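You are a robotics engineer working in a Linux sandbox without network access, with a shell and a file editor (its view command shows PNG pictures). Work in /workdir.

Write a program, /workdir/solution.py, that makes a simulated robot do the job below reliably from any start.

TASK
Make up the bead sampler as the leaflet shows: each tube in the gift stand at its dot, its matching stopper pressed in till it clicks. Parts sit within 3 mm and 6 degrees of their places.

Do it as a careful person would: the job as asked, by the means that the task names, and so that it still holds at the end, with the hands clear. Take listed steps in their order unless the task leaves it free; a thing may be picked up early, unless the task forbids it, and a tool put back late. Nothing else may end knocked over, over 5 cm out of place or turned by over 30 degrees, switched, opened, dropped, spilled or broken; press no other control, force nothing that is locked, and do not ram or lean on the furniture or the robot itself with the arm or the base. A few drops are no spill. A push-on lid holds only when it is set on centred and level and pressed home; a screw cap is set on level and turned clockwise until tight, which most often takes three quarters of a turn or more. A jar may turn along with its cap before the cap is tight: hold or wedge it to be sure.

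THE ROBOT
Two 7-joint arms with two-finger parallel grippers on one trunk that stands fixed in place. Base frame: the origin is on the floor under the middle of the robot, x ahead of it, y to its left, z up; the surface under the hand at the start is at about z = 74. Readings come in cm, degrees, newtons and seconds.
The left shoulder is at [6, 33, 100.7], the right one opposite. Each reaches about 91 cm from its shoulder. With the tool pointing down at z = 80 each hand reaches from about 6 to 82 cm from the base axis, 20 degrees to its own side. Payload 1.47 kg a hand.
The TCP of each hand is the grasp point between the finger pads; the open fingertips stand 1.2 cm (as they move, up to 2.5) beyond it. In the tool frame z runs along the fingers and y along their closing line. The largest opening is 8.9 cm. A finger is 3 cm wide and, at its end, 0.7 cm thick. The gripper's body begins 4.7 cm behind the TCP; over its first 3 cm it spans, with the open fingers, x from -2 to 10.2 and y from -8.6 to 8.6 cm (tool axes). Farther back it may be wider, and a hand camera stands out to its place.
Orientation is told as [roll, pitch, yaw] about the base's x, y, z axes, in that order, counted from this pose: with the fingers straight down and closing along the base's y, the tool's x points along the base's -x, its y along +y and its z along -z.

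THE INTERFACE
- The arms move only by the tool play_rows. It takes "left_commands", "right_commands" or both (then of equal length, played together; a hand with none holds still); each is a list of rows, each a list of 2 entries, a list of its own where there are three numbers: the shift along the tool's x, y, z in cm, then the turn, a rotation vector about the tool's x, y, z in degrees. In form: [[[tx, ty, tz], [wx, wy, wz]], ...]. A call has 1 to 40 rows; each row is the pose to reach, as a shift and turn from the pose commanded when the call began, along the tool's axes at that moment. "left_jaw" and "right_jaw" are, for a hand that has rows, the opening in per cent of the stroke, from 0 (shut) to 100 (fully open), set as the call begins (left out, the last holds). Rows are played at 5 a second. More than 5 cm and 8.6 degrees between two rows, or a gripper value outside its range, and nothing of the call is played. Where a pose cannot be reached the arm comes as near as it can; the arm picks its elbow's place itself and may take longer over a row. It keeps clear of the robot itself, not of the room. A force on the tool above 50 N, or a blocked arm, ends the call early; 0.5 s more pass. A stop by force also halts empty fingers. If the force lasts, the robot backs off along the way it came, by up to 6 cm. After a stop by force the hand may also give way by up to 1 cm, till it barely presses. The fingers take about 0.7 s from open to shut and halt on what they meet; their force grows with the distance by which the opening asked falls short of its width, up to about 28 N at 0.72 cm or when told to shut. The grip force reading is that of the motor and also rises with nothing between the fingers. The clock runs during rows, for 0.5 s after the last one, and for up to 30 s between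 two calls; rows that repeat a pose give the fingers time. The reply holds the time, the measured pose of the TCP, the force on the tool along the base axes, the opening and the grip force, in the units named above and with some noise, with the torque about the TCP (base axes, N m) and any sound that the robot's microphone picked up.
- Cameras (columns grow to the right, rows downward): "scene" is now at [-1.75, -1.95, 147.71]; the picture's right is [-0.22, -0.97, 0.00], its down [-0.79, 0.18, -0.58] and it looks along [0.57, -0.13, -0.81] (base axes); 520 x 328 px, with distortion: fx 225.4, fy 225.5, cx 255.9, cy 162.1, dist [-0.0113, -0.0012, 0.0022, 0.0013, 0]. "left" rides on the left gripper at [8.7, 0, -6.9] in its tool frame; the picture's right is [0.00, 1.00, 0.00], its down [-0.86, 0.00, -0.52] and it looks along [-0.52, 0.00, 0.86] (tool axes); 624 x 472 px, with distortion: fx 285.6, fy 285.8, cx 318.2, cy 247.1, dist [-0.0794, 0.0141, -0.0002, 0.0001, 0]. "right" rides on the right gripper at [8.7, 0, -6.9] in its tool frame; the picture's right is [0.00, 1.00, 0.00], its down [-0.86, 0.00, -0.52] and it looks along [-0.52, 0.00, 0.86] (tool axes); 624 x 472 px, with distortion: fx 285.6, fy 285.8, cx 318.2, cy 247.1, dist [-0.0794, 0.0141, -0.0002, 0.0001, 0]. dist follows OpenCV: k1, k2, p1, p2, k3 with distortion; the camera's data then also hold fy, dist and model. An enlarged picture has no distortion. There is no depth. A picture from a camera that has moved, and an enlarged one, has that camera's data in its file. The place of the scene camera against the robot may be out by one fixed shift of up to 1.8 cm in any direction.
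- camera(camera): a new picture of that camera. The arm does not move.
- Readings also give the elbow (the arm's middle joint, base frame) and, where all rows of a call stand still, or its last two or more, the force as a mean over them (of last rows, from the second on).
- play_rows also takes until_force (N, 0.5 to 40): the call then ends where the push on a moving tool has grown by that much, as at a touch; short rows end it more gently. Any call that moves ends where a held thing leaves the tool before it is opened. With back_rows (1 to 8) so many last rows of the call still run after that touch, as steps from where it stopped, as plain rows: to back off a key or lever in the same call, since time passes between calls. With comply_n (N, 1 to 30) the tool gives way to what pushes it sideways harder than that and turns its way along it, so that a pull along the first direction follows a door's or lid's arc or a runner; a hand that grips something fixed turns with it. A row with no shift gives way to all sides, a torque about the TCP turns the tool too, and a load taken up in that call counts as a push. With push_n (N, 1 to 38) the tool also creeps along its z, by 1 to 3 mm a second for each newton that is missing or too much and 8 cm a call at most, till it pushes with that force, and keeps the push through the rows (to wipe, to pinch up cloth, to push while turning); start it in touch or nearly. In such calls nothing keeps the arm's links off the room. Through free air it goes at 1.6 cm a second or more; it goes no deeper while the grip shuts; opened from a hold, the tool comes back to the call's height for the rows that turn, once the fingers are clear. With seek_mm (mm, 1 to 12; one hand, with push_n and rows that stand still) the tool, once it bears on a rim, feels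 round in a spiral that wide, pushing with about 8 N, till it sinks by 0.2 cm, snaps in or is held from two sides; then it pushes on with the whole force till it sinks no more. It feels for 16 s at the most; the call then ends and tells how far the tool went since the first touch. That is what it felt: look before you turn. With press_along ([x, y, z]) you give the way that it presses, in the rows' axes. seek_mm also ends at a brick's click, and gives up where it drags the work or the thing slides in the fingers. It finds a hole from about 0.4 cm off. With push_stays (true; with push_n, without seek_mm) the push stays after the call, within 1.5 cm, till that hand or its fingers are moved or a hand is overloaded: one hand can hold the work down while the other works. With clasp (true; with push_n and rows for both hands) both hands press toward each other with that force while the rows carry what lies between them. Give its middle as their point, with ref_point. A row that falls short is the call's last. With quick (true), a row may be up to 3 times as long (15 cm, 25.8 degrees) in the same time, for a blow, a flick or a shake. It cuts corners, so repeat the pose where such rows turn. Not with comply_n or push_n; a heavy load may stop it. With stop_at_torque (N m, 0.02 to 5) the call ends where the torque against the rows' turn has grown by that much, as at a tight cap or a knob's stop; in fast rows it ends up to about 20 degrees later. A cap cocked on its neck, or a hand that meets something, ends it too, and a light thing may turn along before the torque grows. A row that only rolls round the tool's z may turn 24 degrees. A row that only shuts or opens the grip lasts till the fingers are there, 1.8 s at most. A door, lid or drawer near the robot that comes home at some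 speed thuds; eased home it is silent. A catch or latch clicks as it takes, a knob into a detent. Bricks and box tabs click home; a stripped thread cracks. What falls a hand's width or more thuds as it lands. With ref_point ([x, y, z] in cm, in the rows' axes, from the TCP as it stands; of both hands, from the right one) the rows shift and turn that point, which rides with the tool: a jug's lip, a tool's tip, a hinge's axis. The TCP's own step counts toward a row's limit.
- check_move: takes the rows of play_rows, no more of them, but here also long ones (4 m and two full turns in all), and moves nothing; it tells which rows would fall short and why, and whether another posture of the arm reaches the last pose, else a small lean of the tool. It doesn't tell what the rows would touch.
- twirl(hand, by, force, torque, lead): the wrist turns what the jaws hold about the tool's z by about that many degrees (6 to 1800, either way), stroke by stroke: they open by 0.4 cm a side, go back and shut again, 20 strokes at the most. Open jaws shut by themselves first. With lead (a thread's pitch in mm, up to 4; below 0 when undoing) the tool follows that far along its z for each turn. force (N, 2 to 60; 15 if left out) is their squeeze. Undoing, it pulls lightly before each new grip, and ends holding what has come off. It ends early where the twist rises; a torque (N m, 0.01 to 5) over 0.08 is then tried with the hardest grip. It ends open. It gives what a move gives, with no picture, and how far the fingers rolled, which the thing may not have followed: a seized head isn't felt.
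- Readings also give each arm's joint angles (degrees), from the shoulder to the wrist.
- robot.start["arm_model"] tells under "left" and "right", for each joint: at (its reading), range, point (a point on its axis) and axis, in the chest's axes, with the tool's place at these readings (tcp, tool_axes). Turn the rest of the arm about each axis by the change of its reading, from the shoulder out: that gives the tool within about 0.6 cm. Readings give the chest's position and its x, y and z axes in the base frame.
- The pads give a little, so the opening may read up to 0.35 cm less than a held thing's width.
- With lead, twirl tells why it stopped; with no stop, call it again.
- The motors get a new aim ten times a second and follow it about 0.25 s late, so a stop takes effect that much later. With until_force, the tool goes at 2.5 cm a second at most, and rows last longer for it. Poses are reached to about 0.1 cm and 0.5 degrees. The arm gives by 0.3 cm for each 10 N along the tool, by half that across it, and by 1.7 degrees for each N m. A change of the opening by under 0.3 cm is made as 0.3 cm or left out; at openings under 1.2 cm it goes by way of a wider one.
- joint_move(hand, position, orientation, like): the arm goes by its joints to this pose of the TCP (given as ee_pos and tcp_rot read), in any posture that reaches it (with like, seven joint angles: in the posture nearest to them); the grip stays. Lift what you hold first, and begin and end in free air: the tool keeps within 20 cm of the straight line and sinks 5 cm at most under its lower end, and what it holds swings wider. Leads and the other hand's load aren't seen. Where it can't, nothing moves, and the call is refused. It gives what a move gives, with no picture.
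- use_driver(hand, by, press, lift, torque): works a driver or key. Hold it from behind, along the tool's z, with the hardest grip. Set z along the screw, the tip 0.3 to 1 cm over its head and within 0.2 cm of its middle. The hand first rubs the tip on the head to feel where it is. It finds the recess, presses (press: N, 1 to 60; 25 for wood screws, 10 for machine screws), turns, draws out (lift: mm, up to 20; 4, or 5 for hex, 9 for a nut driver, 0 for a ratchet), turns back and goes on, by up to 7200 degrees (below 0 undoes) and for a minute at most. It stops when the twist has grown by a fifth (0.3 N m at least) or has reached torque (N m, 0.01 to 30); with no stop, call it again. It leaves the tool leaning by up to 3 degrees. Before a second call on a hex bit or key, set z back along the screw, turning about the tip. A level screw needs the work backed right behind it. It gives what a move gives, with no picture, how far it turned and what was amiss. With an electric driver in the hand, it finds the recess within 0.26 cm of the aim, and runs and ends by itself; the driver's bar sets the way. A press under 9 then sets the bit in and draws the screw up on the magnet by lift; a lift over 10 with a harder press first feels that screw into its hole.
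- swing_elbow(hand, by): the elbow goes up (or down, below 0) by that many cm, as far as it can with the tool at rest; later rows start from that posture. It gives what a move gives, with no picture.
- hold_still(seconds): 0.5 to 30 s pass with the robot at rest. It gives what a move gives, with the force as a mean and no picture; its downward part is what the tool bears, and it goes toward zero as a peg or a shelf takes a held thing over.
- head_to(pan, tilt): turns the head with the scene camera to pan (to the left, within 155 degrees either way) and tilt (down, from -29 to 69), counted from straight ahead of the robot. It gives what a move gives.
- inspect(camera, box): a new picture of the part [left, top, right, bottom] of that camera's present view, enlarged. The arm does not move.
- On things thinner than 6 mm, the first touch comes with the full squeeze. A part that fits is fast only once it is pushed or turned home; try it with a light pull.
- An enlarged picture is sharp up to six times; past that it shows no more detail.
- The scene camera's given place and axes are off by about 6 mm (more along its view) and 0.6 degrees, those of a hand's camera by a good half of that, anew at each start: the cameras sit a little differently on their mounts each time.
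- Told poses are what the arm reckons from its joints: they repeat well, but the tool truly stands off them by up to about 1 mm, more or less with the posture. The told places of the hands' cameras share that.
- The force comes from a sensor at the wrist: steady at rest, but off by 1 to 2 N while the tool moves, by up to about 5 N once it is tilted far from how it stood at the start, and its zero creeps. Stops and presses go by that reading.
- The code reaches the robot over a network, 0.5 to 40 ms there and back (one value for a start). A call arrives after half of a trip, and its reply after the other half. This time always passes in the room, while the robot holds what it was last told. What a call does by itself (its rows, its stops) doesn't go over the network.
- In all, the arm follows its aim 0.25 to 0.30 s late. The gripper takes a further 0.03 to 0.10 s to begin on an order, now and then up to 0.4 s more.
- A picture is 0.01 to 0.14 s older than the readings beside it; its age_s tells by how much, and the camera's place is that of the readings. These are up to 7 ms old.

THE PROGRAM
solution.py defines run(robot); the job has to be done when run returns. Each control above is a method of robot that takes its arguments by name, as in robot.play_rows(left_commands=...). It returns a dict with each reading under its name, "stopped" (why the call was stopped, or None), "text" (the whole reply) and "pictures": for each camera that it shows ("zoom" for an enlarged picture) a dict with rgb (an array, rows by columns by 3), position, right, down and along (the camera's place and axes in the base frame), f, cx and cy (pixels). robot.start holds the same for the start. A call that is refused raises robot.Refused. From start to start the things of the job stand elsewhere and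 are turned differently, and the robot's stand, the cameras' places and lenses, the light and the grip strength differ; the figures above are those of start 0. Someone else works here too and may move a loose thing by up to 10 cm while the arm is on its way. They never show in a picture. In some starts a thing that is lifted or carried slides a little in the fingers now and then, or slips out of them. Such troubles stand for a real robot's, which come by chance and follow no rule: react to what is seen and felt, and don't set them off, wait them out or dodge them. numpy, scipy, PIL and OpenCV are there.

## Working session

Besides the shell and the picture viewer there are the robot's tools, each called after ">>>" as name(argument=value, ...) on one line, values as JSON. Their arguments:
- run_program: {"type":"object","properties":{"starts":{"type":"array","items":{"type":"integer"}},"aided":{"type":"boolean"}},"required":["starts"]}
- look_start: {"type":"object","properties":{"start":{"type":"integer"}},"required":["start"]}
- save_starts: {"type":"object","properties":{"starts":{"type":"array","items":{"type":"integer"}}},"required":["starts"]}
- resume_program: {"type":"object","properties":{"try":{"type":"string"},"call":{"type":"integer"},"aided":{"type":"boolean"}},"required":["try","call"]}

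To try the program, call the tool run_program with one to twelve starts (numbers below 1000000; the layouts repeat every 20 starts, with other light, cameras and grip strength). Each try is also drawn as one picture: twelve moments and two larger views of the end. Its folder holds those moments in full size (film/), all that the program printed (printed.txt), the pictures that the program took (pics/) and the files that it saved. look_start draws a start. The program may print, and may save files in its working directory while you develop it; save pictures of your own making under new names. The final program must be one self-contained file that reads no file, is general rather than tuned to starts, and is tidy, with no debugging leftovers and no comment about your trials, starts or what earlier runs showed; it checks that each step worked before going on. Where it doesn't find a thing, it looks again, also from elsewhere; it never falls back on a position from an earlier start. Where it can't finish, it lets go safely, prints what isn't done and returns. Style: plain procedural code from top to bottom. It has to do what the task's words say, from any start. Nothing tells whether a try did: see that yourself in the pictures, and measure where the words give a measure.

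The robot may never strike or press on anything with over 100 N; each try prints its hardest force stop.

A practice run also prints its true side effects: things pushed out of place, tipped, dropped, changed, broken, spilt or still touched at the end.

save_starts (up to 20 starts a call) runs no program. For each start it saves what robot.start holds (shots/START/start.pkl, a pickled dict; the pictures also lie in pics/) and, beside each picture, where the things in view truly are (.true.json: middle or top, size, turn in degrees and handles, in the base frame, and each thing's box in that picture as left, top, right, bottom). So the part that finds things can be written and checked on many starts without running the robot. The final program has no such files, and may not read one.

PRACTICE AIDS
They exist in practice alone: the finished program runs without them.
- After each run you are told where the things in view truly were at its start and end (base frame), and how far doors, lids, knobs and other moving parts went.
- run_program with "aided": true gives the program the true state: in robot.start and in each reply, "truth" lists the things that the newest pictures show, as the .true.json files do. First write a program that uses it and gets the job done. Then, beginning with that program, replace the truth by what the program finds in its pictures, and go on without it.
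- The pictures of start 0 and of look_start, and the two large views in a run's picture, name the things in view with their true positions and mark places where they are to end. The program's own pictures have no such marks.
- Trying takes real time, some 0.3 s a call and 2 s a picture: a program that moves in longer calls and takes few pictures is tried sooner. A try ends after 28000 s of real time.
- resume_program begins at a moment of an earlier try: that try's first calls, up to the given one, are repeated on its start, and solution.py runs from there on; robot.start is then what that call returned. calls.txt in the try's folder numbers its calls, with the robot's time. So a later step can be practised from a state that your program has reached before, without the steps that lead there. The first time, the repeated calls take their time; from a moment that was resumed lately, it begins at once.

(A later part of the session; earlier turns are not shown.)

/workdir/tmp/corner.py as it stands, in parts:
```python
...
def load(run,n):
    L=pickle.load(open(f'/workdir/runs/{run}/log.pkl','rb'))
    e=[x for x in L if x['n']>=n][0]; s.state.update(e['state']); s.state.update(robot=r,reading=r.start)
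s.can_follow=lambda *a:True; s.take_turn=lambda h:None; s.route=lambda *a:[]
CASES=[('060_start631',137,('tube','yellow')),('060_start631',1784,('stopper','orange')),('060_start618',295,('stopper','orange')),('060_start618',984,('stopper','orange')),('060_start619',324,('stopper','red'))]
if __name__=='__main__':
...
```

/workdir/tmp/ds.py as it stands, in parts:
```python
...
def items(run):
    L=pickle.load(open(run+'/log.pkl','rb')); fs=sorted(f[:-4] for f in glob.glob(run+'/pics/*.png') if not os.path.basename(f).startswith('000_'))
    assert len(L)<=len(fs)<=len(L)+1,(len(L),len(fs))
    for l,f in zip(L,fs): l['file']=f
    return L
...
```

View /workdir/tmp/v061.png

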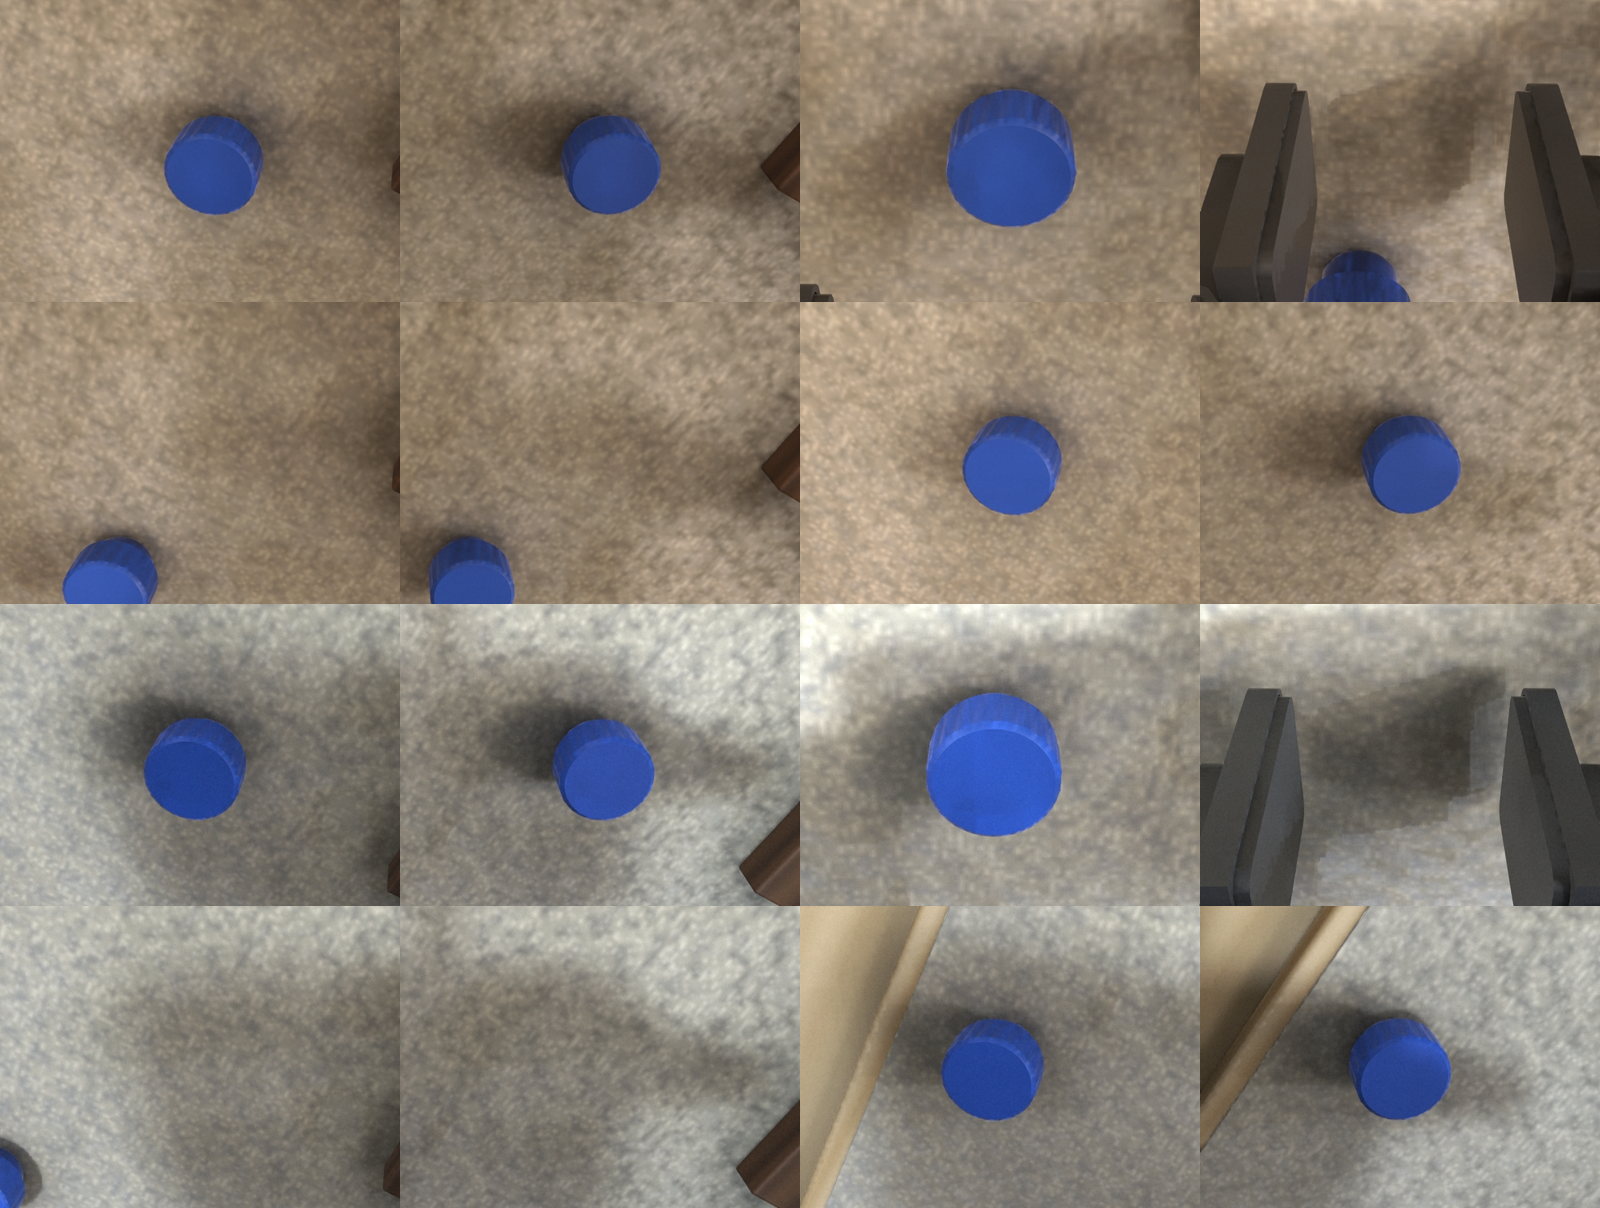

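```bash
cd /workdir; grep -n "leaflet" src/*.py; sed -n '/^def find_board/,/^def find_stand/p' src/c_see.py; cat src/z_dev.py; cat tmp/drop.py
```

```text
src/c_see.py:141:# ---------------------------------------------------------------- the board, the leaflet and the stand
src/c_see.py:195:def find_leaflet(view, board):
src/c_see.py:196:    """The pose of the middle of the leaflet's front foot, and how clearly that shows."""
src/c_tparts.py:139:def leaflet_distance(points):
src/c_tparts.py:140:    own, height = own_place(state["leaflet"], points), points[:, 2] - TABLE_Z
src/c_tparts.py:148:    beside = min(prism_distance(centre, np.array(fixtures())), leaflet_distance(centre)[0])
src/c_tparts.py:242:    grid = grid[leaflet_distance(grid) > 0.7]
src/d_plan.py:65:               prism_distance(rest, floors) - 0.3, leaflet_distance(every).min() - 1.0, wall.min() / 6)
src/e_work.py:30:    """Finds the board and the leaflet with the head's camera."""
src/e_work.py:38:            state["leaflet"], _ = find_leaflet(view, board)
src/z_dev.py:42:_wrap('find_workplace',lambda r:(state['board'],state['leaflet']))
def find_board(views, guess, spread):
    """The board's pose from the rim of its felt, and how clearly that shows."""
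    def score(poses, blur):
        band = 0.25 + blur
        inner = frame_points(*(np.array(BOARD_HALF) - 0.5 - band), BOARD_Z)
        outer = frame_points(*(np.array(BOARD_HALF) - 0.5 + band), BOARD_Z)
        return contrast(views, greyness, poses, inner, outer, 0.15)
    return search(score, guess, spread, blur=max(spread[:2]) / 2, count=600)


def find_leaflet(view, board):
    """The pose of the middle of the leaflet's front foot, and how clearly that shows."""
    def score(poses, blur):
        band = 0.7 + blur
        sides = [(rise, side) for rise in np.linspace(2, 9, 8) for side in (-1, 1)]
        foot = np.linspace(-19, 19, 16)
        inner = [(LEAFLET_SLOPE * band, y, TABLE_Z + band) for y in foot]
        inner += [(LEAFLET_SLOPE * rise, side * (LEAFLET_HALF - band), TABLE_Z + rise) for rise, side in sides]
        outer = [(-min(band, 1.2), y, TABLE_Z) for y in foot]
        outer += [(LEAFLET_SLOPE * rise, side * (LEAFLET_HALF + band), TABLE_Z + rise) for rise, side in sides]
        return contrast([view], greyness, poses, inner, outer, 0.25)
    return search(score, (*placed(board, (20.0, 0, 0))[:2], board[2]), (2.5, 9.0, 5.0), blur=2.0, count=600)


def take_white(views, board):
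    """Notes the colour of the felt as this camera sees it."""
    felt = placed(board, box_points((-13, 13), (-32, 32), (BOARD_Z, BOARD_Z), 1.5))
    colours = []
    for view in views:
        pixels = project(view, felt)
        colours.append(sample(blurred(view["rgb"], 2.0), pixels)[sample(view["free"], pixels) > 0.99])
    colours = np.vstack(colours)
    colours = colours[(colours.max(1) < 250) & (colours[:, 1] > 0.7 * np.median(colours[:, 1]))]
    if len(colours) < 30:
        raise Trouble("the board is not in view")
    state["white"][views[0]["camera"]] = (np.median(colours / colours[:, 1:2], axis=0)
                                          * np.median(colours[:, 1])).astype(np.float32)


def stand_marks():
    """The centres and radii of the five dots and the five holes."""
    return (np.array([(DOT_X, y, DOT_Z) for y in ROW] + [(HOLE_X, y, STAND_Z) for y in ROW]),
            np.repeat([DOT_RADIUS, HOLE_RADIUS], len(ROW)))


def holders():
    return placed(state["board"], [(*holder, HOLDER_Z) for holder in HOLDERS])


def dot_of(colour):
    return placed(state["stand"], (DOT_X, ROW[state["order"].index(colour)], DOT_Z))


def circle(count):
    """Points and tangents of the level unit circle."""
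    angles = np.linspace(0, 2 * np.pi, count, endpoint=False)
    points = np.stack([np.cos(angles), np.sin(angles), 0 * angles], -1)
    return points, np.cross(UP, points)


def fit_stand(views, guess, spread=(0.3, 0.3, 1.0)):
    """The stand's pose from the outlines of its dots and holes, and how many of these fit."""
    centres, radii = stand_marks()
    ring, tangents = circle(20)
    points = (centres[:, None] + radii[:, None, None] * ring).reshape(-1, 3)
    tangents = np.tile(tangents, (len(radii), 1))

    def fits(poses, blur):
        outline, along = placed(poses, points), placed(poses * (0, 0, 1), tangents)
        return np.array([edge_fit(view, outline, along, blur) for view in views])

    pose, _ = search(lambda poses, blur: fits(poses, blur).mean((0, 2)), guess, spread,
                     blur=max(0.1, spread[0] / 2), count=250)
    marks = fits(pose, 0.02).reshape(len(views), len(radii), -1)
    return pose, int((np.percentile(marks, 35, axis=2).max(0) > EDGE_SEEN).sum())


def find_stand(views):


# ---- DEV
import time as _t, pickle as _p, traceback as _tb
np.set_printoptions(precision=2, suppress=True, linewidth=200)
_H=set(); _R=[(99,0)]; _N=[0]; _T={}; _LOG=[]; _J=[]
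def _d(x):
    if isinstance(x,dict) and 'kind' in x: return f"{x['colour']} {x['kind']} {x['centre']} ax{x['axis']} o{x.get('outline',0):.2f} t{x.get('tint',0):.2f} m{merit(x) if 'tint' in x else 0:.2f}"
    if isinstance(x,tuple): return '('+', '.join(_d(y) for y in x)+')'
    if isinstance(x,float): return '%.2f'%x
    return str(x)
_call=call
def call(name,**a):
    r=_call(name,**a); _N[0]+=1
    t=r.get('truth') or []
    for x in (t['things'] if isinstance(t,dict) else t):
        if isinstance(x,dict) and 'name' in x: _T[x['name']]=(x.get('centre'),x.get('tilt'))
    h='left' if 'left_commands' in a or a.get('hand')=='left' else 'right'
    if name in('play_rows','joint_move','swing_elbow'): _J.append('#%d %s %s n%d %s j%s e%s F%s g%.2f'%(_N[0],name[:5],h,len(a.get(h+'_commands',[])),_d(tool_pose(h)),np.round(read(h,'joint angles')),np.round(read(h,'elbow')),read(h,'wrist_force'),read(h,'finger_gap')))
    if name=='check_move': _J.append('#%d check %s'%(_N[0],r['text'][:300].replace('\n',' ')))
    if r.get('stopped') and 'until_force' not in a: print('      #%d stop'%_N[0],name,r['stopped'])
    for _l in r.get('text','').split('\n'):
        if 'leant' in _l or ('hardest' in _l and _l not in _H): _H.add(_l); print('LEANT #%d'%_N[0],name,_l,read(h,'elbow'))
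    if 'board' in state and 'right_elbow' in r:
        _R[0]=min(_R[0],(round(float(elbow_room(read('right','elbow'))),1),_N[0]))
    if 'heard' in r.get('text','') : print('      #%d'%_N[0],r['text'][r['text'].index('heard'):][:60].replace('\n',' '))
    return r
_mv=make_view
def make_view(camera,picture):
    v=_mv(camera,picture); v['n']=_N[0]
    _LOG.append(dict(n=_N[0],hand=camera,frame=v.get('tool'),gap=float(read(camera,'finger_gap')) if camera in SIDE else 0,by=[f.name for f in _tb.extract_stack()[-5:-1]],
        state={k:_p.loads(_p.dumps(state[k])) for k in state if k not in('robot','reading')}))
    return v
def _wrap(name,show):
    f=globals()[name]
    def g(*a,**k):
        t=_t.process_time(); r=f(*a,**k); s=show(r,*a)
        if s is not None: print('  #%d %.0fs %s'%(_N[0],state['reading']['time'],name),s,'[%.1f]'%(_t.process_time()-t))
        return r
    globals()[name]=g
import sys as _s
_wrap('find_workplace',lambda r:(state['board'],state['leaflet']))
_wrap('find_stand',lambda r,v:(state['stand'],''.join(c[0] for c in state['order'])))
_wrap('calibrate',lambda r,h,v:(state['mount'][h],state['stand']))
_wrap('search_views',lambda r,*a:_d(r))
_wrap('look_into',lambda r,p:_d(r)+(' TRUE %s'%(_T.get(p['colour']+(' bead tube' if p['kind']=='tube' else ' stopper')),) if _T else ''))
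_wrap('closest_fit',lambda r,*a:None if merit(r)>0.6 else _d(r))
_wrap('refit',lambda r,*a:_s._getframe(3).f_code.co_name+' '+_d(r) if _s._getframe(3).f_code.co_name in('pick_up','see_opening','seat_part','check_work') else None)
_wrap('fit_hold',lambda r,v,p,h:f"{h} -> {held_as(tool_pose(v['camera']),r['centre'],r['axis'])} y{(r['centre']-v['tool'][0])@v['tool'][1][:,1]:.2f} o{r['outline']:.2f}")
_wrap('see_opening',lambda r,v,p,f:_d(None if r is None else r-seat_of(p)))
_wrap('plan_to_seat',lambda r,p:_d(r))
_wrap('plan_to_turn',lambda r,p:_d(r))
_wrap('plan_to_shift',lambda r,p:_d(r))
_wrap('lower',lambda r,h,g,*a:f"{r} {read(h,'ee_pos')-g[0]} F{read(h,'wrist_force')}")
_wrap('press',lambda r,h,*a:f"{r} {read(h,'ee_pos')} F{read(h,'wrist_force')}")
_A=[]
def _rec(name):
    f=globals()[name]
    def g(v,*a):
        r=f(v,*a); _A.append((name,_s._getframe(1).f_code.co_name,[x['n'] for x in v] if isinstance(v,list) else v['n'],a,r)); return r
    globals()[name]=g
for _n in('refit','fit_hold','fit_hole'): _rec(_n)
import resource as _res
_run=run
def run(robot):
    try: _run(robot)
    except Exception: print(_tb.format_exc()); raise
    finally: _p.dump(_LOG,open('log.pkl','wb')); _p.dump(_A,open('fits.pkl','wb')); open('joints.txt','w').write('\n'.join(_J))
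    print('least elbow room',_R[0]); print('cpu %.0f mem %d'%(_t.process_time(),_res.getrusage(0).ru_maxrss/1000)); print(' '*3000)
_move=move
def move(hand,*goals,**k):
    a=tool_pose(hand); j=read(hand,'joint angles')
    try: return _move(hand,*goals,**k)
    except Trouble:
        print('      #%d MOVE'%_N[0],_d(a),j,'->',[_d(g) for g in goals],'got',_d(tool_pose(hand)),read(hand,'tcp_rot'),read(hand,'joint angles'),read(hand,'elbow'),state['reading'].get('text','')[:200].split('time')[0]); raise

_ss=safe_stretch
def safe_stretch(hand,poses):
    n=_N[0]; e=read(hand,'elbow'); r=_ss(hand,poses)
    if hand=='right' and _N[0]>n: print('      #%d GUARD'%_N[0],hand,'swung' if _N[0]>n else '',len(r),'of',len(poses),e,'->',read(hand,'elbow'),elbow_rooms(hand,poses).round(1)[:6],read(hand,'joint angles')[:3])
    _P[hand]=elbow_rooms(hand,r)[-1]
    return r
_P={}; _play=play; _E=[0]
def play(hand,*a,**k):
    p=_P.pop(hand,None); r=_play(hand,*a,**k)
    if p is not None and hand=='right' and p-elbow_room(read(hand,'elbow'))>1.0: print('      #%d MISPREDICTED'%_N[0],p,elbow_room(read(hand,'elbow')),read(hand,'joint angles'))
    return r

_go=travel; _DR={}
def travel(hand,goal,gap=None,hang=0.0):
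    p=state['held']
    if p and _s._getframe(1).f_code.co_name=='take_aim':
        key=p['kind'],p['colour']
        if 'rng' not in _DR: _DR['rng']=np.random.default_rng(int(state['robot'].start['pictures']['scene']['rgb'].sum()))
        rng=_DR['rng']
        if key not in _DR:
            _DR[key]=1
            if rng.random()<0.45:
                a=tool_pose(hand); way=route(hand,a,goal,hang); poses=[]
                for s,e in zip([a]+way,way): poses+=between(s,e,1.0,5.0)
                k=int(len(poses)*(0.15+0.85*rng.random()**0.7))
                if rng.random()<0.15: k=len(poses)-1
                pre=[w for w in way if any(np.allclose(w[0],q[0]) and abs(w[1]-q[1])+abs(w[2]-q[2])<1e-6 for q in poses[:k])]
                move(hand,*pre,poses[k])
                print('DROP',key,in_hand(hand)['centre'])
                play(hand,STILL*3,4.0); play(hand,STILL*4,0.0)
                raise Trouble('test drop')
    return _go(hand,goal,gap,hang)
```

```bash
cd /workdir; sed -n 125,175p src/c_tparts.py; python3 - <<'E'
import glob,pickle,json,numpy as np,re
np.set_printoptions(precision=2,suppress=True,linewidth=200)
# leaflet truth by layout
T={}
for f in glob.glob('shots/*/pics/*.true.json')+glob.glob('shots/*/*.true.json'):
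    st=int(f.split('/')[1]); d=json.load(open(f)); th=d['things'] if isinstance(d,dict) else d
    for x in th:
        if 'leaflet' in x['name'] or 'project board' in x['name']: T.setdefault(st%20,{})[x['name']]=x
print(len(T)); 
for k in sorted(T): print(k,{n:(x.get('centre'),x.get('turn'),x.get('size')) for n,x in T[k].items()})
E
```

```text
        return outline + (0.5 + 2 * blur) * tint - 0.004 * (((tries - guess) / spread) ** 2)[:, [2, 4]].sum(1)

    count = 200 if swing * lying > 20 else 100
    best, _ = search(score, guess, spread, blur=max(0.12, shift / 2), rounds=10, count=count)
    outline, tint = fits(best[None], 0.04)
    return {**part, "centre": best[:3], "axis": direction(*best[3:]) if lying else axis,
            "outline": outline[0], "tint": tint[0]}


def lowest_point(kind, rise):
    """How far below its centre a part reaches when its axis rises by that sine."""
    return max(radius * np.sqrt(max(0.0, 1 - rise ** 2)) - height * rise for height, radius, *_ in RIMS[kind])


def leaflet_distance(points):
    own, height = own_place(state["leaflet"], points), points[:, 2] - TABLE_Z
    return np.max([LEAFLET_SLOPE * height - own[:, 0], abs(own[:, 1]) - LEAFLET_HALF, height - LEAFLET_HEIGHT], 0)


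def plausibility(part):
    """1 for a pose at which the part can rest; less where it would be sunk into something, or afloat."""
    centre = part["centre"][None]
    sunk = floor_under(centre)[0] + lowest_point(part["kind"], part["axis"][2]) - centre[0, 2]
    beside = min(prism_distance(centre, np.array(fixtures())), leaflet_distance(centre)[0])
    support = prism_distance(np.array(ends_of(part)), prisms((part["kind"], part["colour"])))
    return ramp(sunk, 1.4, 0.4) * ramp(beside, -0.5, 0.0) * max(ramp(sunk, -2.0, -1.0), ramp(support, 2.5, 1.5))


def merit(part):
    """How sure the sighting of a part is: about 1 for a clear one."""
    seen = max(0.0, part["outline"] - 0.2) * max(0.0, part["tint"]) ** 0.5
    return seen * plausibility(part) / CLEAR_SIGHTING[part["kind"]]


def likelihood(part):
    """The merit, with a little more for a part that stands upright."""
    return merit(part) + 0.08 * (part["axis"][2] == 1)


def own_place(pose, points):
    """The x and y of points in a thing's own frame."""
    return (points[..., :2] - pose[:2]) @ turn("z", pose[2])[:2, :2]


def floor_under(points):
    """The height of the board or the table under the points."""
    return np.where((abs(own_place(state["board"], points)) < BOARD_HALF).all(-1), BOARD_Z, TABLE_Z)


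def end_for_end(part):
    """The part the other way round, with its coloured body at the same place."""
19
0 {'cream project board': ([50.0, -12.0, 75.8], None, [68.0, 30.0, 3.6]), 'leaflet': ([77.6, -20.4, 87.3], None, [42.0, 19.3, 26.5])}
1 {'cream project board': ([55.0, -2.0, 75.8], None, [68.0, 30.0, 3.6])}
2 {'cream project board': ([55.0, -2.0, 75.8], None, [68.0, 30.0, 3.6])}
3 {'cream project board': ([45.0, -2.0, 75.8], None, [68.0, 30.0, 3.6]), 'leaflet': ([71.8, -13.5, 87.3], None, [42.0, 19.3, 26.5])}
4 {'cream project board': ([55.0, -7.0, 75.8], None, [68.0, 30.0, 3.6])}
5 {'cream project board': ([45.0, -7.0, 75.8], None, [68.0, 30.0, 3.6]), 'leaflet': ([74.5, -14.5, 87.3], None, [42.0, 19.3, 26.5])}
6 {'cream project board': ([65.0, -7.0, 75.8], None, [68.0, 30.0, 3.6])}
8 {'cream project board': ([55.0, 3.0, 75.8], None, [68.0, 30.0, 3.6])}
9 {'cream project board': ([45.0, -2.0, 75.8], None, [68.0, 30.0, 3.6])}
10 {'cream project board': ([60.0, -7.0, 75.8], None, [68.0, 30.0, 3.6])}
11 {'cream project board': ([55.0, 3.0, 75.8], None, [68.0, 30.0, 3.6])}
12 {'cream project board': ([45.0, -7.0, 75.8], None, [68.0, 30.0, 3.6]), 'leaflet': ([74.6, -17.8, 87.3], None, [42.0, 19.3, 26.5])}
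13 {'cream project board': ([55.0, -12.0, 75.8], None, [68.0, 30.0, 3.6])}
14 {'cream project board': ([55.0, -2.0, 75.8], None, [68.0, 30.0, 3.6])}
15 {'cream project board': ([55.0, -12.0, 75.8], None, [68.0, 30.0, 3.6])}
16 {'cream project board': ([50.0, -12.0, 75.8], None, [68.0, 30.0, 3.6]), 'leaflet': ([77.4, -6.9, 87.3], None, [42.0, 19.3, 26.5])}
17 {'cream project board': ([65.0, -7.0, 75.8], None, [68.0, 30.0, 3.6])}
18 {'cream project board': ([50.0, 3.0, 75.8], None, [68.0, 30.0, 3.6]), 'leaflet': ([78.5, 15.5, 87.3], None, [42.0, 19.3, 26.5])}
19 {'cream project board': ([55.0, -2.0, 75.8], None, [68.0, 30.0, 3.6])}
```

```bash
cd /workdir; cat > tmp/leaf.py <<'E'
import glob,pickle,json,numpy as np,re
np.set_printoptions(precision=2,suppress=True,linewidth=200)
TR={0:(77.6,-20.4),3:(71.8,-13.5),5:(74.5,-14.5),12:(74.6,-17.8),16:(77.4,-6.9),18:(78.5,15.5)}
BD={0:(50,-12),3:(45,-2),5:(45,-7),12:(45,-7),16:(50,-12),18:(50,3)}
rows=[]
for f in sorted(glob.glob('runs/0[3-6]*/printed.txt')):
    st=int(f.split('start')[1].split('/')[0]); 
    if st%20 not in TR: continue
    for l in open(f):
        if 'find_workplace' in l:
            v=[float(x) for x in re.findall(r'-?\d+\.?\d*',l.split('find_workplace')[1].split('[')[1]+' '+l.split('find_workplace')[1].split('[')[2])]
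            b,lf=np.array(v[:3]),np.array(v[3:6]); k=st%20
            rows.append((k,st,*(b[:2]-BD[k]),b[2],*(lf[:2]-TR[k]),lf[2],*(lf[:2]-TR[k]-(b[:2]-BD[k])),lf[2]-b[2])); break
rows=np.array(sorted(set(rows))); print(rows)
E
python3 tmp/leaf.py; grep -h -A12 '"leaflet"' shots/0/pics/000_scene.true.json | head -30
```

```text
[[  0.   140.     0.61   0.9    0.43  -8.59   0.91  -0.03  -9.2    0.01  -0.46]
 [  0.   140.     0.62   0.9    0.47  -8.57   0.89  -0.03  -9.19  -0.01  -0.5 ]
 [  0.   200.     0.59   1.05   1.19  -8.57   0.9   -0.5   -9.16  -0.15  -1.69]
 [  0.   600.     0.73  -1.87   0.67  -7.71  -2.17  -0.33  -8.44  -0.3   -1.  ]
 [  3.   203.     0.57  -0.66   1.28  -8.04  -0.86   0.82  -8.61  -0.2   -0.46]
 [  3.   223.     0.68   0.52   0.71  -8.61   0.61   0.72  -9.29   0.09   0.01]
 [  3.   243.     0.18   1.5    0.09  -8.34   1.06   0.31  -8.52  -0.44   0.22]
 [  3.   283.    -0.83  -0.22   0.67  -9.78  -0.5    0.37  -8.95  -0.28  -0.3 ]
 [  3.   443.    -0.39  -0.8   -0.47  -9.38  -1.22  -0.35  -8.99  -0.42   0.12]
 [  3.   523.    -1.08   2.69   0.6  -10.09   2.7    0.46  -9.01   0.01  -0.14]
 [  3.   603.    -1.78  -0.88   0.66 -10.99  -0.9    1.74  -9.21  -0.02   1.08]
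 [  5.   145.     0.38   2.94   0.42  -8.54   1.55   7.73  -8.92  -1.39   7.31]
 [  5.   145.     0.4    2.94   0.57  -8.52   1.53   7.72  -8.92  -1.41   7.15]
 [  5.   145.     0.41   3.04   0.45  -8.46   1.47   7.81  -8.87  -1.57   7.36]
 [  5.   205.     0.06  -1.37  -0.2   -8.82  -2.77   6.52  -8.88  -1.4    6.72]
 [  5.   605.    -1.78  -1.05   0.06 -11.04  -1.94   8.12  -9.26  -0.89   8.06]
 [ 12.   212.     2.23  -1.43  -0.09  -7.36  -0.96  -3.02  -9.59   0.47  -2.93]
 [ 12.   272.    -0.28   0.09  -0.38  -9.3    1.07  -3.32  -9.02   0.98  -2.94]
 [ 12.   272.    -0.24   0.12  -0.49  -9.33   1.1   -3.46  -9.09   0.98  -2.97]
 [ 12.   312.     0.62   0.24   0.29  -8.97   0.93  -2.73  -9.59   0.69  -3.02]
 [ 12.   612.    -1.09   1.21   0.34 -10.79   1.02  -2.54  -9.7   -0.19  -2.88]
 [ 16.   616.     2.03  -0.09   0.11  -6.88   0.15  -0.34  -8.91   0.24  -0.45]
 [ 18.   218.    -0.62  -1.23  -0.52 -10.1   -1.44  -1.79  -9.48  -0.21  -1.27]
 [ 18.   238.    -0.37   1.23   0.27  -9.47   1.6    0.62  -9.1    0.37   0.35]
 [ 18.   238.    -0.36   1.28   0.17  -9.45   1.58   0.6   -9.09   0.3    0.43]
 [ 18.   278.     1.8   -1.09  -0.07  -7.77  -1.11  -0.34  -9.57  -0.02  -0.27]
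 [ 18.   318.     0.17   1.79   0.22  -8.47   2.05  -0.01  -8.64   0.26  -0.23]
 [ 18.   518.     2.42   1.59  -0.2   -6.49   1.55  -0.17  -8.91  -0.04   0.03]
 [ 18.   538.    -1.62   0.05  -0.25 -10.69   0.02  -0.88  -9.07  -0.03  -0.63]
 [ 18.   558.    -0.54  -1.03  -0.18  -9.69  -1.13  -0.55  -9.15  -0.1   -0.37]
 [ 18.   618.     1.66  -1.63  -0.2   -7.63  -0.7    0.75  -9.29   0.93   0.95]]
{"time_s": 0.0, "things": [{"name": "red bead tube", "centre": [53.0, 12.7, 78.9], "size": [2.2, 2.2, 7.5], "yaw": 47.0, "tilt": 0, "foot_top_z": [75.2, 82.7], "box": [182, 149, 193, 166]}, {"name": "orange bead tube", "centre": [49.6, 21.9, 78.9], "size": [2.2, 2.2, 7.5], "yaw": 4.0, "tilt": 0, "foot_top_z": [75.2, 82.7], "box": [156, 161, 168, 178]}, {"name": "yellow bead tube", "centre": [42.6, 8.9, 78.9], "size": [2.2, 2.2, 7.5], "yaw": -55.0, "tilt": 0, "foot_top_z": [75.2, 82.7], "box": [195, 171, 204, 187]}, {"name": "green bead tube", "centre": [56.5, 6.0, 79.2], "size": [2.2, 2.2, 7.5], "yaw": -90.0, "tilt": 0, "foot_top_z": [75.5, 83.0], "box": [199, 139, 208, 152]}, {"name": "blue bead tube", "centre": [58.2, 20.8, 78.9], "size": [2.2, 2.2, 7.5], "yaw": -30.0, "tilt": 0, "foot_top_z": [75.2, 82.7], "box": [159, 143, 172, 159]}, {"name": "red stopper", "centre": [42.6, -36.7, 76.2], "size": [2.4, 2.4, 2.1], "yaw": -99.0, "tilt": 0, "foot_top_z": [75.2, 77.3], "box": [316, 155, 323, 163]}, {"name": "orange stopper", "centre": [60.0, -23.1, 76.2], "size": [2.4, 2.4, 2.1], "yaw": 119.0, "tilt": 0, "foot_top_z": [75.2, 77.3], "box": [270, 130, 276, 136]}, {"name": "yellow stopper", "centre": [50.5, -32.3, 76.2], "size": [2.4, 2.4, 2.1], "yaw": 127.0, "tilt": 0, "foot_top_z": [75.2, 77.3], "box": [298, 143, 305, 149]}, {"name": "green stopper", "centre": [58.6, -37.5, 76.2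], "size": [2.4, 2.4, 2.1], "yaw": -156.0, "tilt": 0, "foot_top_z": [75.2, 77.3], "box": [303, 127, 310, 133]}, {"name": "blue stopper", "centre": [44.2, -25.3, 76.2], "size": [2.4, 2.4, 2.1], "yaw": -36.0, "tilt": 0, "foot_top_z": [75.2, 77.3], "box": [287, 158, 293, 165]}, {"name": "walnut gift stand", "centre": [52.5, -12.0, 77.0], "size": [23.0, 7.8, 3.6], "yaw": -90.0, "tilt": 0, "foot_top_z": [75.2, 78.8], "box": [221, 138, 282, 166]}, {"name": "cream project board", "centre": [50.0, -12.0, 75.8], "size": [68.0, 30.0, 3.6], "yaw": -90.0, "tilt": 0, "foot_top_z": [74.0, 77.6], "box": [166, 119, 349, 212]}, {"name": "leaflet", "centre": [77.6, -20.4, 87.3], "size": [42.0, 19.3, 26.5], "yaw": -90.0, "tilt": 0, "foot_top_z": [74.0, 100.5], "box": [201, 49, 307, 133]}]}
```

```bash
cd /workdir; for d in runs/*; do if [ -f $d/solution.py ] && ! grep -q "test drop\|FAKE\|FORCED" $d/solution.py; then n=$(grep -c "slipped out\|not in the fingers\|left the tool\|leaves the tool\|no longer held\|lost" $d/printed.txt); echo "$d $n $(grep -c 'made up' $d/printed.txt)"; fi; done > tmp/nat.txt; wc -l tmp/nat.txt; awk '$2>0' tmp/nat.txt | tr '\n' ';'; echo; awk '{split($1,a,"/"); if (substr(a[2],1,3)>="030") {n++; ok+=$3}} END{print n, ok}' tmp/nat.txt; sed -n '/^def find_stand/,/^def fit_hole/p' src/c_see.py
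```

```text
176 tmp/nat.txt
runs/010_start22 1 0;runs/015_start107 2 1;runs/021_start113 10 0;runs/021_start115 4 1;runs/025_start113 2 0;runs/026_start124 4 1;runs/026_start125 4 1;runs/028_start145 2 0;runs/036_start215 4 1;runs/041_start312 2 1;runs/043_start1006 1 1;runs/045_start349 4 1;runs/046_start1009 2 1;runs/046_start349 2 1;runs/048_start442 3 0;runs/048_start443 1 0;runs/049_start2012 1 1;runs/050_start2021 1 1;
106 80
def find_stand(views):
    """Searches the board for the dark stand, and reads the order of its dots."""
    def score(poses, blur):
        band = 0.8 + blur
        inner, outer = frame_points(3.0, 10.5, DOT_Z), frame_points(4.2 + band, 11.8 + band, DOT_Z)
        return contrast(views, darkness, poses, inner, outer, 1.0)

    rough, _ = search(score, state["board"], (7.0, 10.0, 30.0), blur=2.0, count=700)
    options = []
    for half_turn in (0, 180):
        pose, marks = fit_stand(views, rough + (0, 0, half_turn), (0.8, 0.6, 2.5))
        dots = placed(pose, stand_marks()[0][:len(ROW)])
        tints = np.array([sum(sample(colour_map(view, "stopper", colour), project(view, dots)) for view in views)
                          for colour in COLOURS])
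        order = [COLOURS[k] for k in tints.argmax(0)]
        if len(set(order)) == len(COLOURS) and marks >= 4:
            options.append((marks, pose, order))
    if not options:
        raise Trouble("the gift stand is not to be seen")
    _, state["stand"], state["order"] = max(options, key=lambda option: option[0])


def calibrate(hand, views):
    """Finds how the hand's camera sits on its mount, from views of the stand at several headings."""
    centres, radii = stand_marks()
    ring, tangents = circle(32)
    sightings = []
    for view in views:
        rough, _ = fit_stand([view], state["stand"], (0.6, 0.6, 1.5))
        for centre, radius in zip(centres, radii):
            sight = turn("z", -rough[2]) @ (view["position"] - placed(rough, centre))
            if centre[2] < STAND_Z and sight[0] > 0.15 * sight[2]:
                continue
            outline = placed(rough, centre) + radius * ring

            def fits(shifts, blur):
                return edge_fit(view, outline + shifts[..., None, :] @ np.eye(2, 3), tangents, blur)

            shift, _ = search(lambda shifts, blur: fits(shifts, blur).mean(-1), (0, 0), (0.08, 0.08),
                              blur=0.05, rounds=7, count=90)
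            if np.percentile(fits(shift, 0.02), 20) > EDGE_SEEN:
                sightings.append((view, centre, project(view, placed(rough, centre) + (*shift, 0))))

    def misfit(values):
        errors = [values[:3] / 0.5, values[3:6] / 0.5, values[9:] / 0.08]
        for view, centre, pixel in sightings:
            position, axes = mount_corrected(*view["told"], values[:6])
            point = placed(values[6:9], centre) + values[9] * UP
            seen = project({**view, "position": position, "axes": axes}, point)
            errors.append((seen - pixel) / pixels_per_cm(view, point) / 0.02)
        return np.concatenate(errors)

    result = least_squares(misfit, np.r_[np.zeros(6), state["stand"], 0.0], loss="soft_l1")
    if len(sightings) < 12 or np.median(abs(result.fun[7:])) > 2.0:
        raise Trouble(f"the {hand} camera could not be checked against the stand")
    state["mount"][hand], state["stand"] = result.x[:6], result.x[6:9]
```

```bash
cd /workdir; sed -i "s/('060_start631',1784,/('060_start631',1500,/" tmp/corner.py; python3 - <<'E'
import pickle
for run in('060_start631','060_start618','060_start619'):
    L=pickle.load(open(f'/workdir/runs/{run}/log.pkl','rb')); print(run,len(L),L[-1]['n'])
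E
grep -n "no hand has" -B3 runs/060_start631/printed.txt | grep "look_into" | awk 'NR%6==1' | cut -c1-170; grep -n "no hand has" -B5 runs/060_start618/printed.txt | grep "look_into" | awk 'NR%6==1' | cut -c1-190;  grep -n "no hand has" -B5 runs/060_start631/printed.txt | grep "look_into" | awk 'NR%6==1' | cut -c1-190
```

```text
060_start631 1685 4095
060_start618 569 1541
060_start619 172 601
138-  #293 497s look_into orange stopper [51.18 -3.15 80.08] ax[-0.37 -0.35  0.86] o0.78 t0.92 m0.96 TRUE ([51.2, -3.0, 80.1], 32) [9.8]
218-  #552 1056s look_into orange stopper [51.18 -3.09 80.18] ax[-0.38 -0.35  0.85] o0.79 t0.93 m0.98 TRUE ([51.2, -3.0, 80.1], 32) [10.1]
388-  #959 1937s look_into orange stopper [51.33 -3.02 79.94] ax[0. 0. 1.] o0.83 t0.86 m1.01 TRUE ([51.4, -3.0, 79.8], 0) [6.4]
452-  #1201 2559s look_into orange stopper [51.37 -3.02 79.87] ax[0. 0. 1.] o0.83 t0.88 m1.02 TRUE ([51.4, -3.0, 79.8], 0) [4.9]
513-  #1352 3036s look_into orange stopper [51.37 -3.03 79.88] ax[ 0. -0.  1.] o0.83 t0.85 m1.01 TRUE ([51.4, -3.0, 79.8], 0) [9.5]
56-  #135 233s look_into yellow tube [73.18  3.27 75.32] ax[-0.06 -1.    0.04] o0.57 t0.44 m0.75 TRUE ([73.1, 3.2, 75.1], 90) [3.0]
126-  #347 763s look_into yellow tube [73.17  3.27 75.31] ax[-0.06 -1.    0.04] o0.55 t0.43 m0.69 TRUE ([73.1, 3.2, 75.1], 90) [6.5]
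224-  #610 1356s look_into yellow tube [73.16  3.25 75.35] ax[-0.06 -1.    0.04] o0.57 t0.34 m0.65 TRUE ([73.1, 3.2, 75.1], 90) [4.3]
318-  #965 2261s look_into yellow tube [73.17  3.26 75.33] ax[-0.06 -1.    0.04] o0.56 t0.41 m0.70 TRUE ([73.1, 3.2, 75.1], 90) [5.3]
393-  #1177 2799s look_into yellow tube [73.16  3.25 75.29] ax[-0.06 -1.    0.04] o0.55 t0.40 m0.68 TRUE ([73.1, 3.2, 75.1], 90) [3.4]
506-  #1514 3605s look_into orange stopper [72.73 -3.2  75.27] ax[-1.   -0.01  0.  ] o0.72 t0.98 m0.89 TRUE ([72.8, -3.3, 75.2], 90) [3.2]
599-  #1845 4375s look_into orange stopper [72.76 -3.21 75.27] ax[-1.   -0.01 -0.01] o0.71 t0.97 m0.87 TRUE ([72.8, -3.3, 75.2], 90) [3.2]
662-  #2022 4832s look_into yellow tube [73.24  3.3  75.16] ax[-0.05 -1.    0.  ] o0.58 t0.46 m0.77 TRUE ([73.1, 3.2, 75.1], 90) [7.2]
786-  #2382 5695s look_into orange stopper [72.74 -3.22 75.3 ] ax[-1.   -0.01 -0.  ] o0.72 t0.97 m0.88 TRUE ([72.8, -3.3, 75.2], 90) [3.2]
872-  #2644 6346s look_into orange stopper [72.73 -3.21 75.3 ] ax[-1.   -0.01 -0.  ] o0.72 t0.97 m0.88 TRUE ([72.8, -3.3, 75.2], 90) [3.6]
935-  #2840 6860s look_into yellow tube [73.15  3.27 75.31] ax[-0.06 -1.    0.04] o0.58 t0.34 m0.67 TRUE ([73.1, 3.2, 75.1], 90) [3.7]
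1034-  #3195 7737s look_into yellow tube [73.15  3.27 75.34] ax[-0.06 -1.    0.05] o0.59 t0.34 m0.69 TRUE ([73.1, 3.2, 75.1], 90) [3.0]
1107-  #3413 8280s look_into orange stopper [72.76 -3.22 75.29] ax[-1.   -0.01 -0.01] o0.71 t0.97 m0.87 TRUE ([72.8, -3.3, 75.2], 90) [3.8]
1186-  #3694 8940s look_into yellow tube [73.16  3.27 75.32] ax[-0.06 -1.    0.03] o0.55 t0.34 m0.62 TRUE ([73.1, 3.2, 75.1], 90) [3.7]
1268-  #3954 9620s look_into yellow tube [73.17  3.26 75.3 ] ax[-0.06 -1.    0.04] o0.58 t0.33 m0.66 TRUE ([73.1, 3.2, 75.1], 90) [3.5]
```

```bash
cd /workdir; grep find_workplace runs/060_start631/printed.txt; ls runs/060_start631/pics | head -80 | grep png | tr '\n' ' '; python3 - <<'E'
import pickle,glob,json,numpy as np
from PIL import Image
fs=sorted(glob.glob('/workdir/runs/060_start631/pics/*.png'),key=lambda f:int(f.split('/')[-1].split('_')[0]))
print(len(fs))
sel=[]
for f in fs:
    d=json.load(open(f[:-4]+'.json'))
    p=np.array(d['position']); a=np.array(d['along']); t=(75-p[2])/a[2]; h=p+t*a
    if 'zoom' in f and np.hypot(h[0]-73,h[1]-3.2)<2.5: sel.append(f)
print(len(sel))
s2=[]
for f in fs:
    d=json.load(open(f[:-4]+'.json'))
    p=np.array(d['position']); a=np.array(d['along']); t=(75-p[2])/a[2]; h=p+t*a
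    if 'zoom' in f and np.hypot(h[0]-73,h[1]+3.2)<2.0: s2.append(f)
ims=[Image.open(f).convert('RGB').resize((500,378)) for f in sel[:3]+s2[:3]]
W=Image.new('RGB',(1500,756))
for i,m in enumerate(ims): W.paste(m,(500*(i%3),378*(i//3)))
W.save('/workdir/tmp/v631.png')
E
```

```text
  #4 6s find_workplace (array([53.93,  2.65,  0.46]), array([74.27, 13.74, -0.79])) [0.1]
000_left.png 000_right.png 000_scene.png 005_scene.png 007_left.png 010_left.png 012_left.png 015_left.png 017_left.png 020_left.png 022_left.png 028_right.png 031_right.png 033_right.png 036_right.png 038_right.png 041_right.png 043_right.png 050_zoom.png 052_zoom.png 057_zoom.png 061_zoom.png 071_zoom.png 074_zoom.png 076_zoom.png 078_zoom.png 082_zoom.png 086_zoom.png 090_zoom.png 098_zoom.png 1002_zoom.png 1004_zoom.png 1006_left.png 1008_left.png 100_zoom.png 1010_left.png 1012_left.png 1016_right.png 1018_right.png 1020_right.png 1688
0
```

View /workdir/tmp/v631.png

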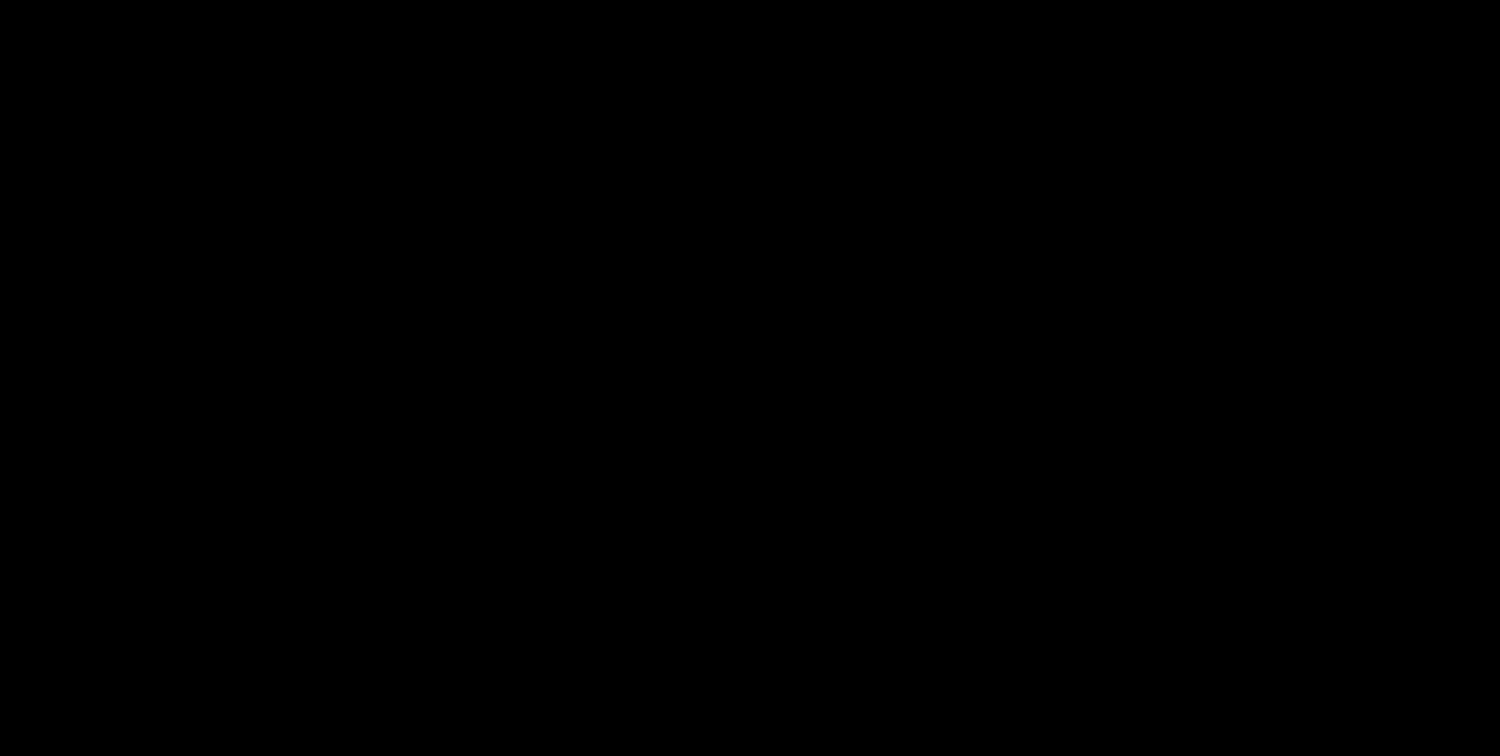

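```bash
cd /workdir; python3 - <<'E'
import pickle,glob,json,numpy as np
from PIL import Image, ImageDraw
fs=sorted(glob.glob('/workdir/runs/060_start631/pics/*.png'),key=lambda f:int(f.split('/')[-1].split('_')[0]))
def pr(d,P):
    q=np.array([d['right'],d['down'],d['along']])@(np.array(P)-d['position']); return np.array([d['cx'],d['cy']])+d['f']*q[:2]/q[2]
out=[]
for P in ((73.1,3.2,75.1),(72.8,-3.3,75.2)):
    sel=[]
    for f in fs:
        if 'zoom' not in f: continue
        d=json.load(open(f[:-4]+'.json')); m=Image.open(f)
        if np.linalg.norm(pr(d,P)-np.array(m.size)/2)<70 and P[0]:
            m=m.convert('RGB'); dr=ImageDraw.Draw(m)
            for x,c in((74,'red'),(75,'green'),(76,'blue')):
                for y in np.arange(-10,10,0.5):
                    u=pr(d,(x,y,74)); dr.ellipse([*(u-1.5),*(u+1.5)],fill=c)
            sel.append(m.resize((500,378)))
        if len(sel)==3: break
    out+=sel
W=Image.new('RGB',(1500,756))
for i,m in enumerate(out): W.paste(m,(500*(i%3),378*(i//3)))
W.save('/workdir/tmp/v631.png'); print(len(out))
E
```

```text
6
```

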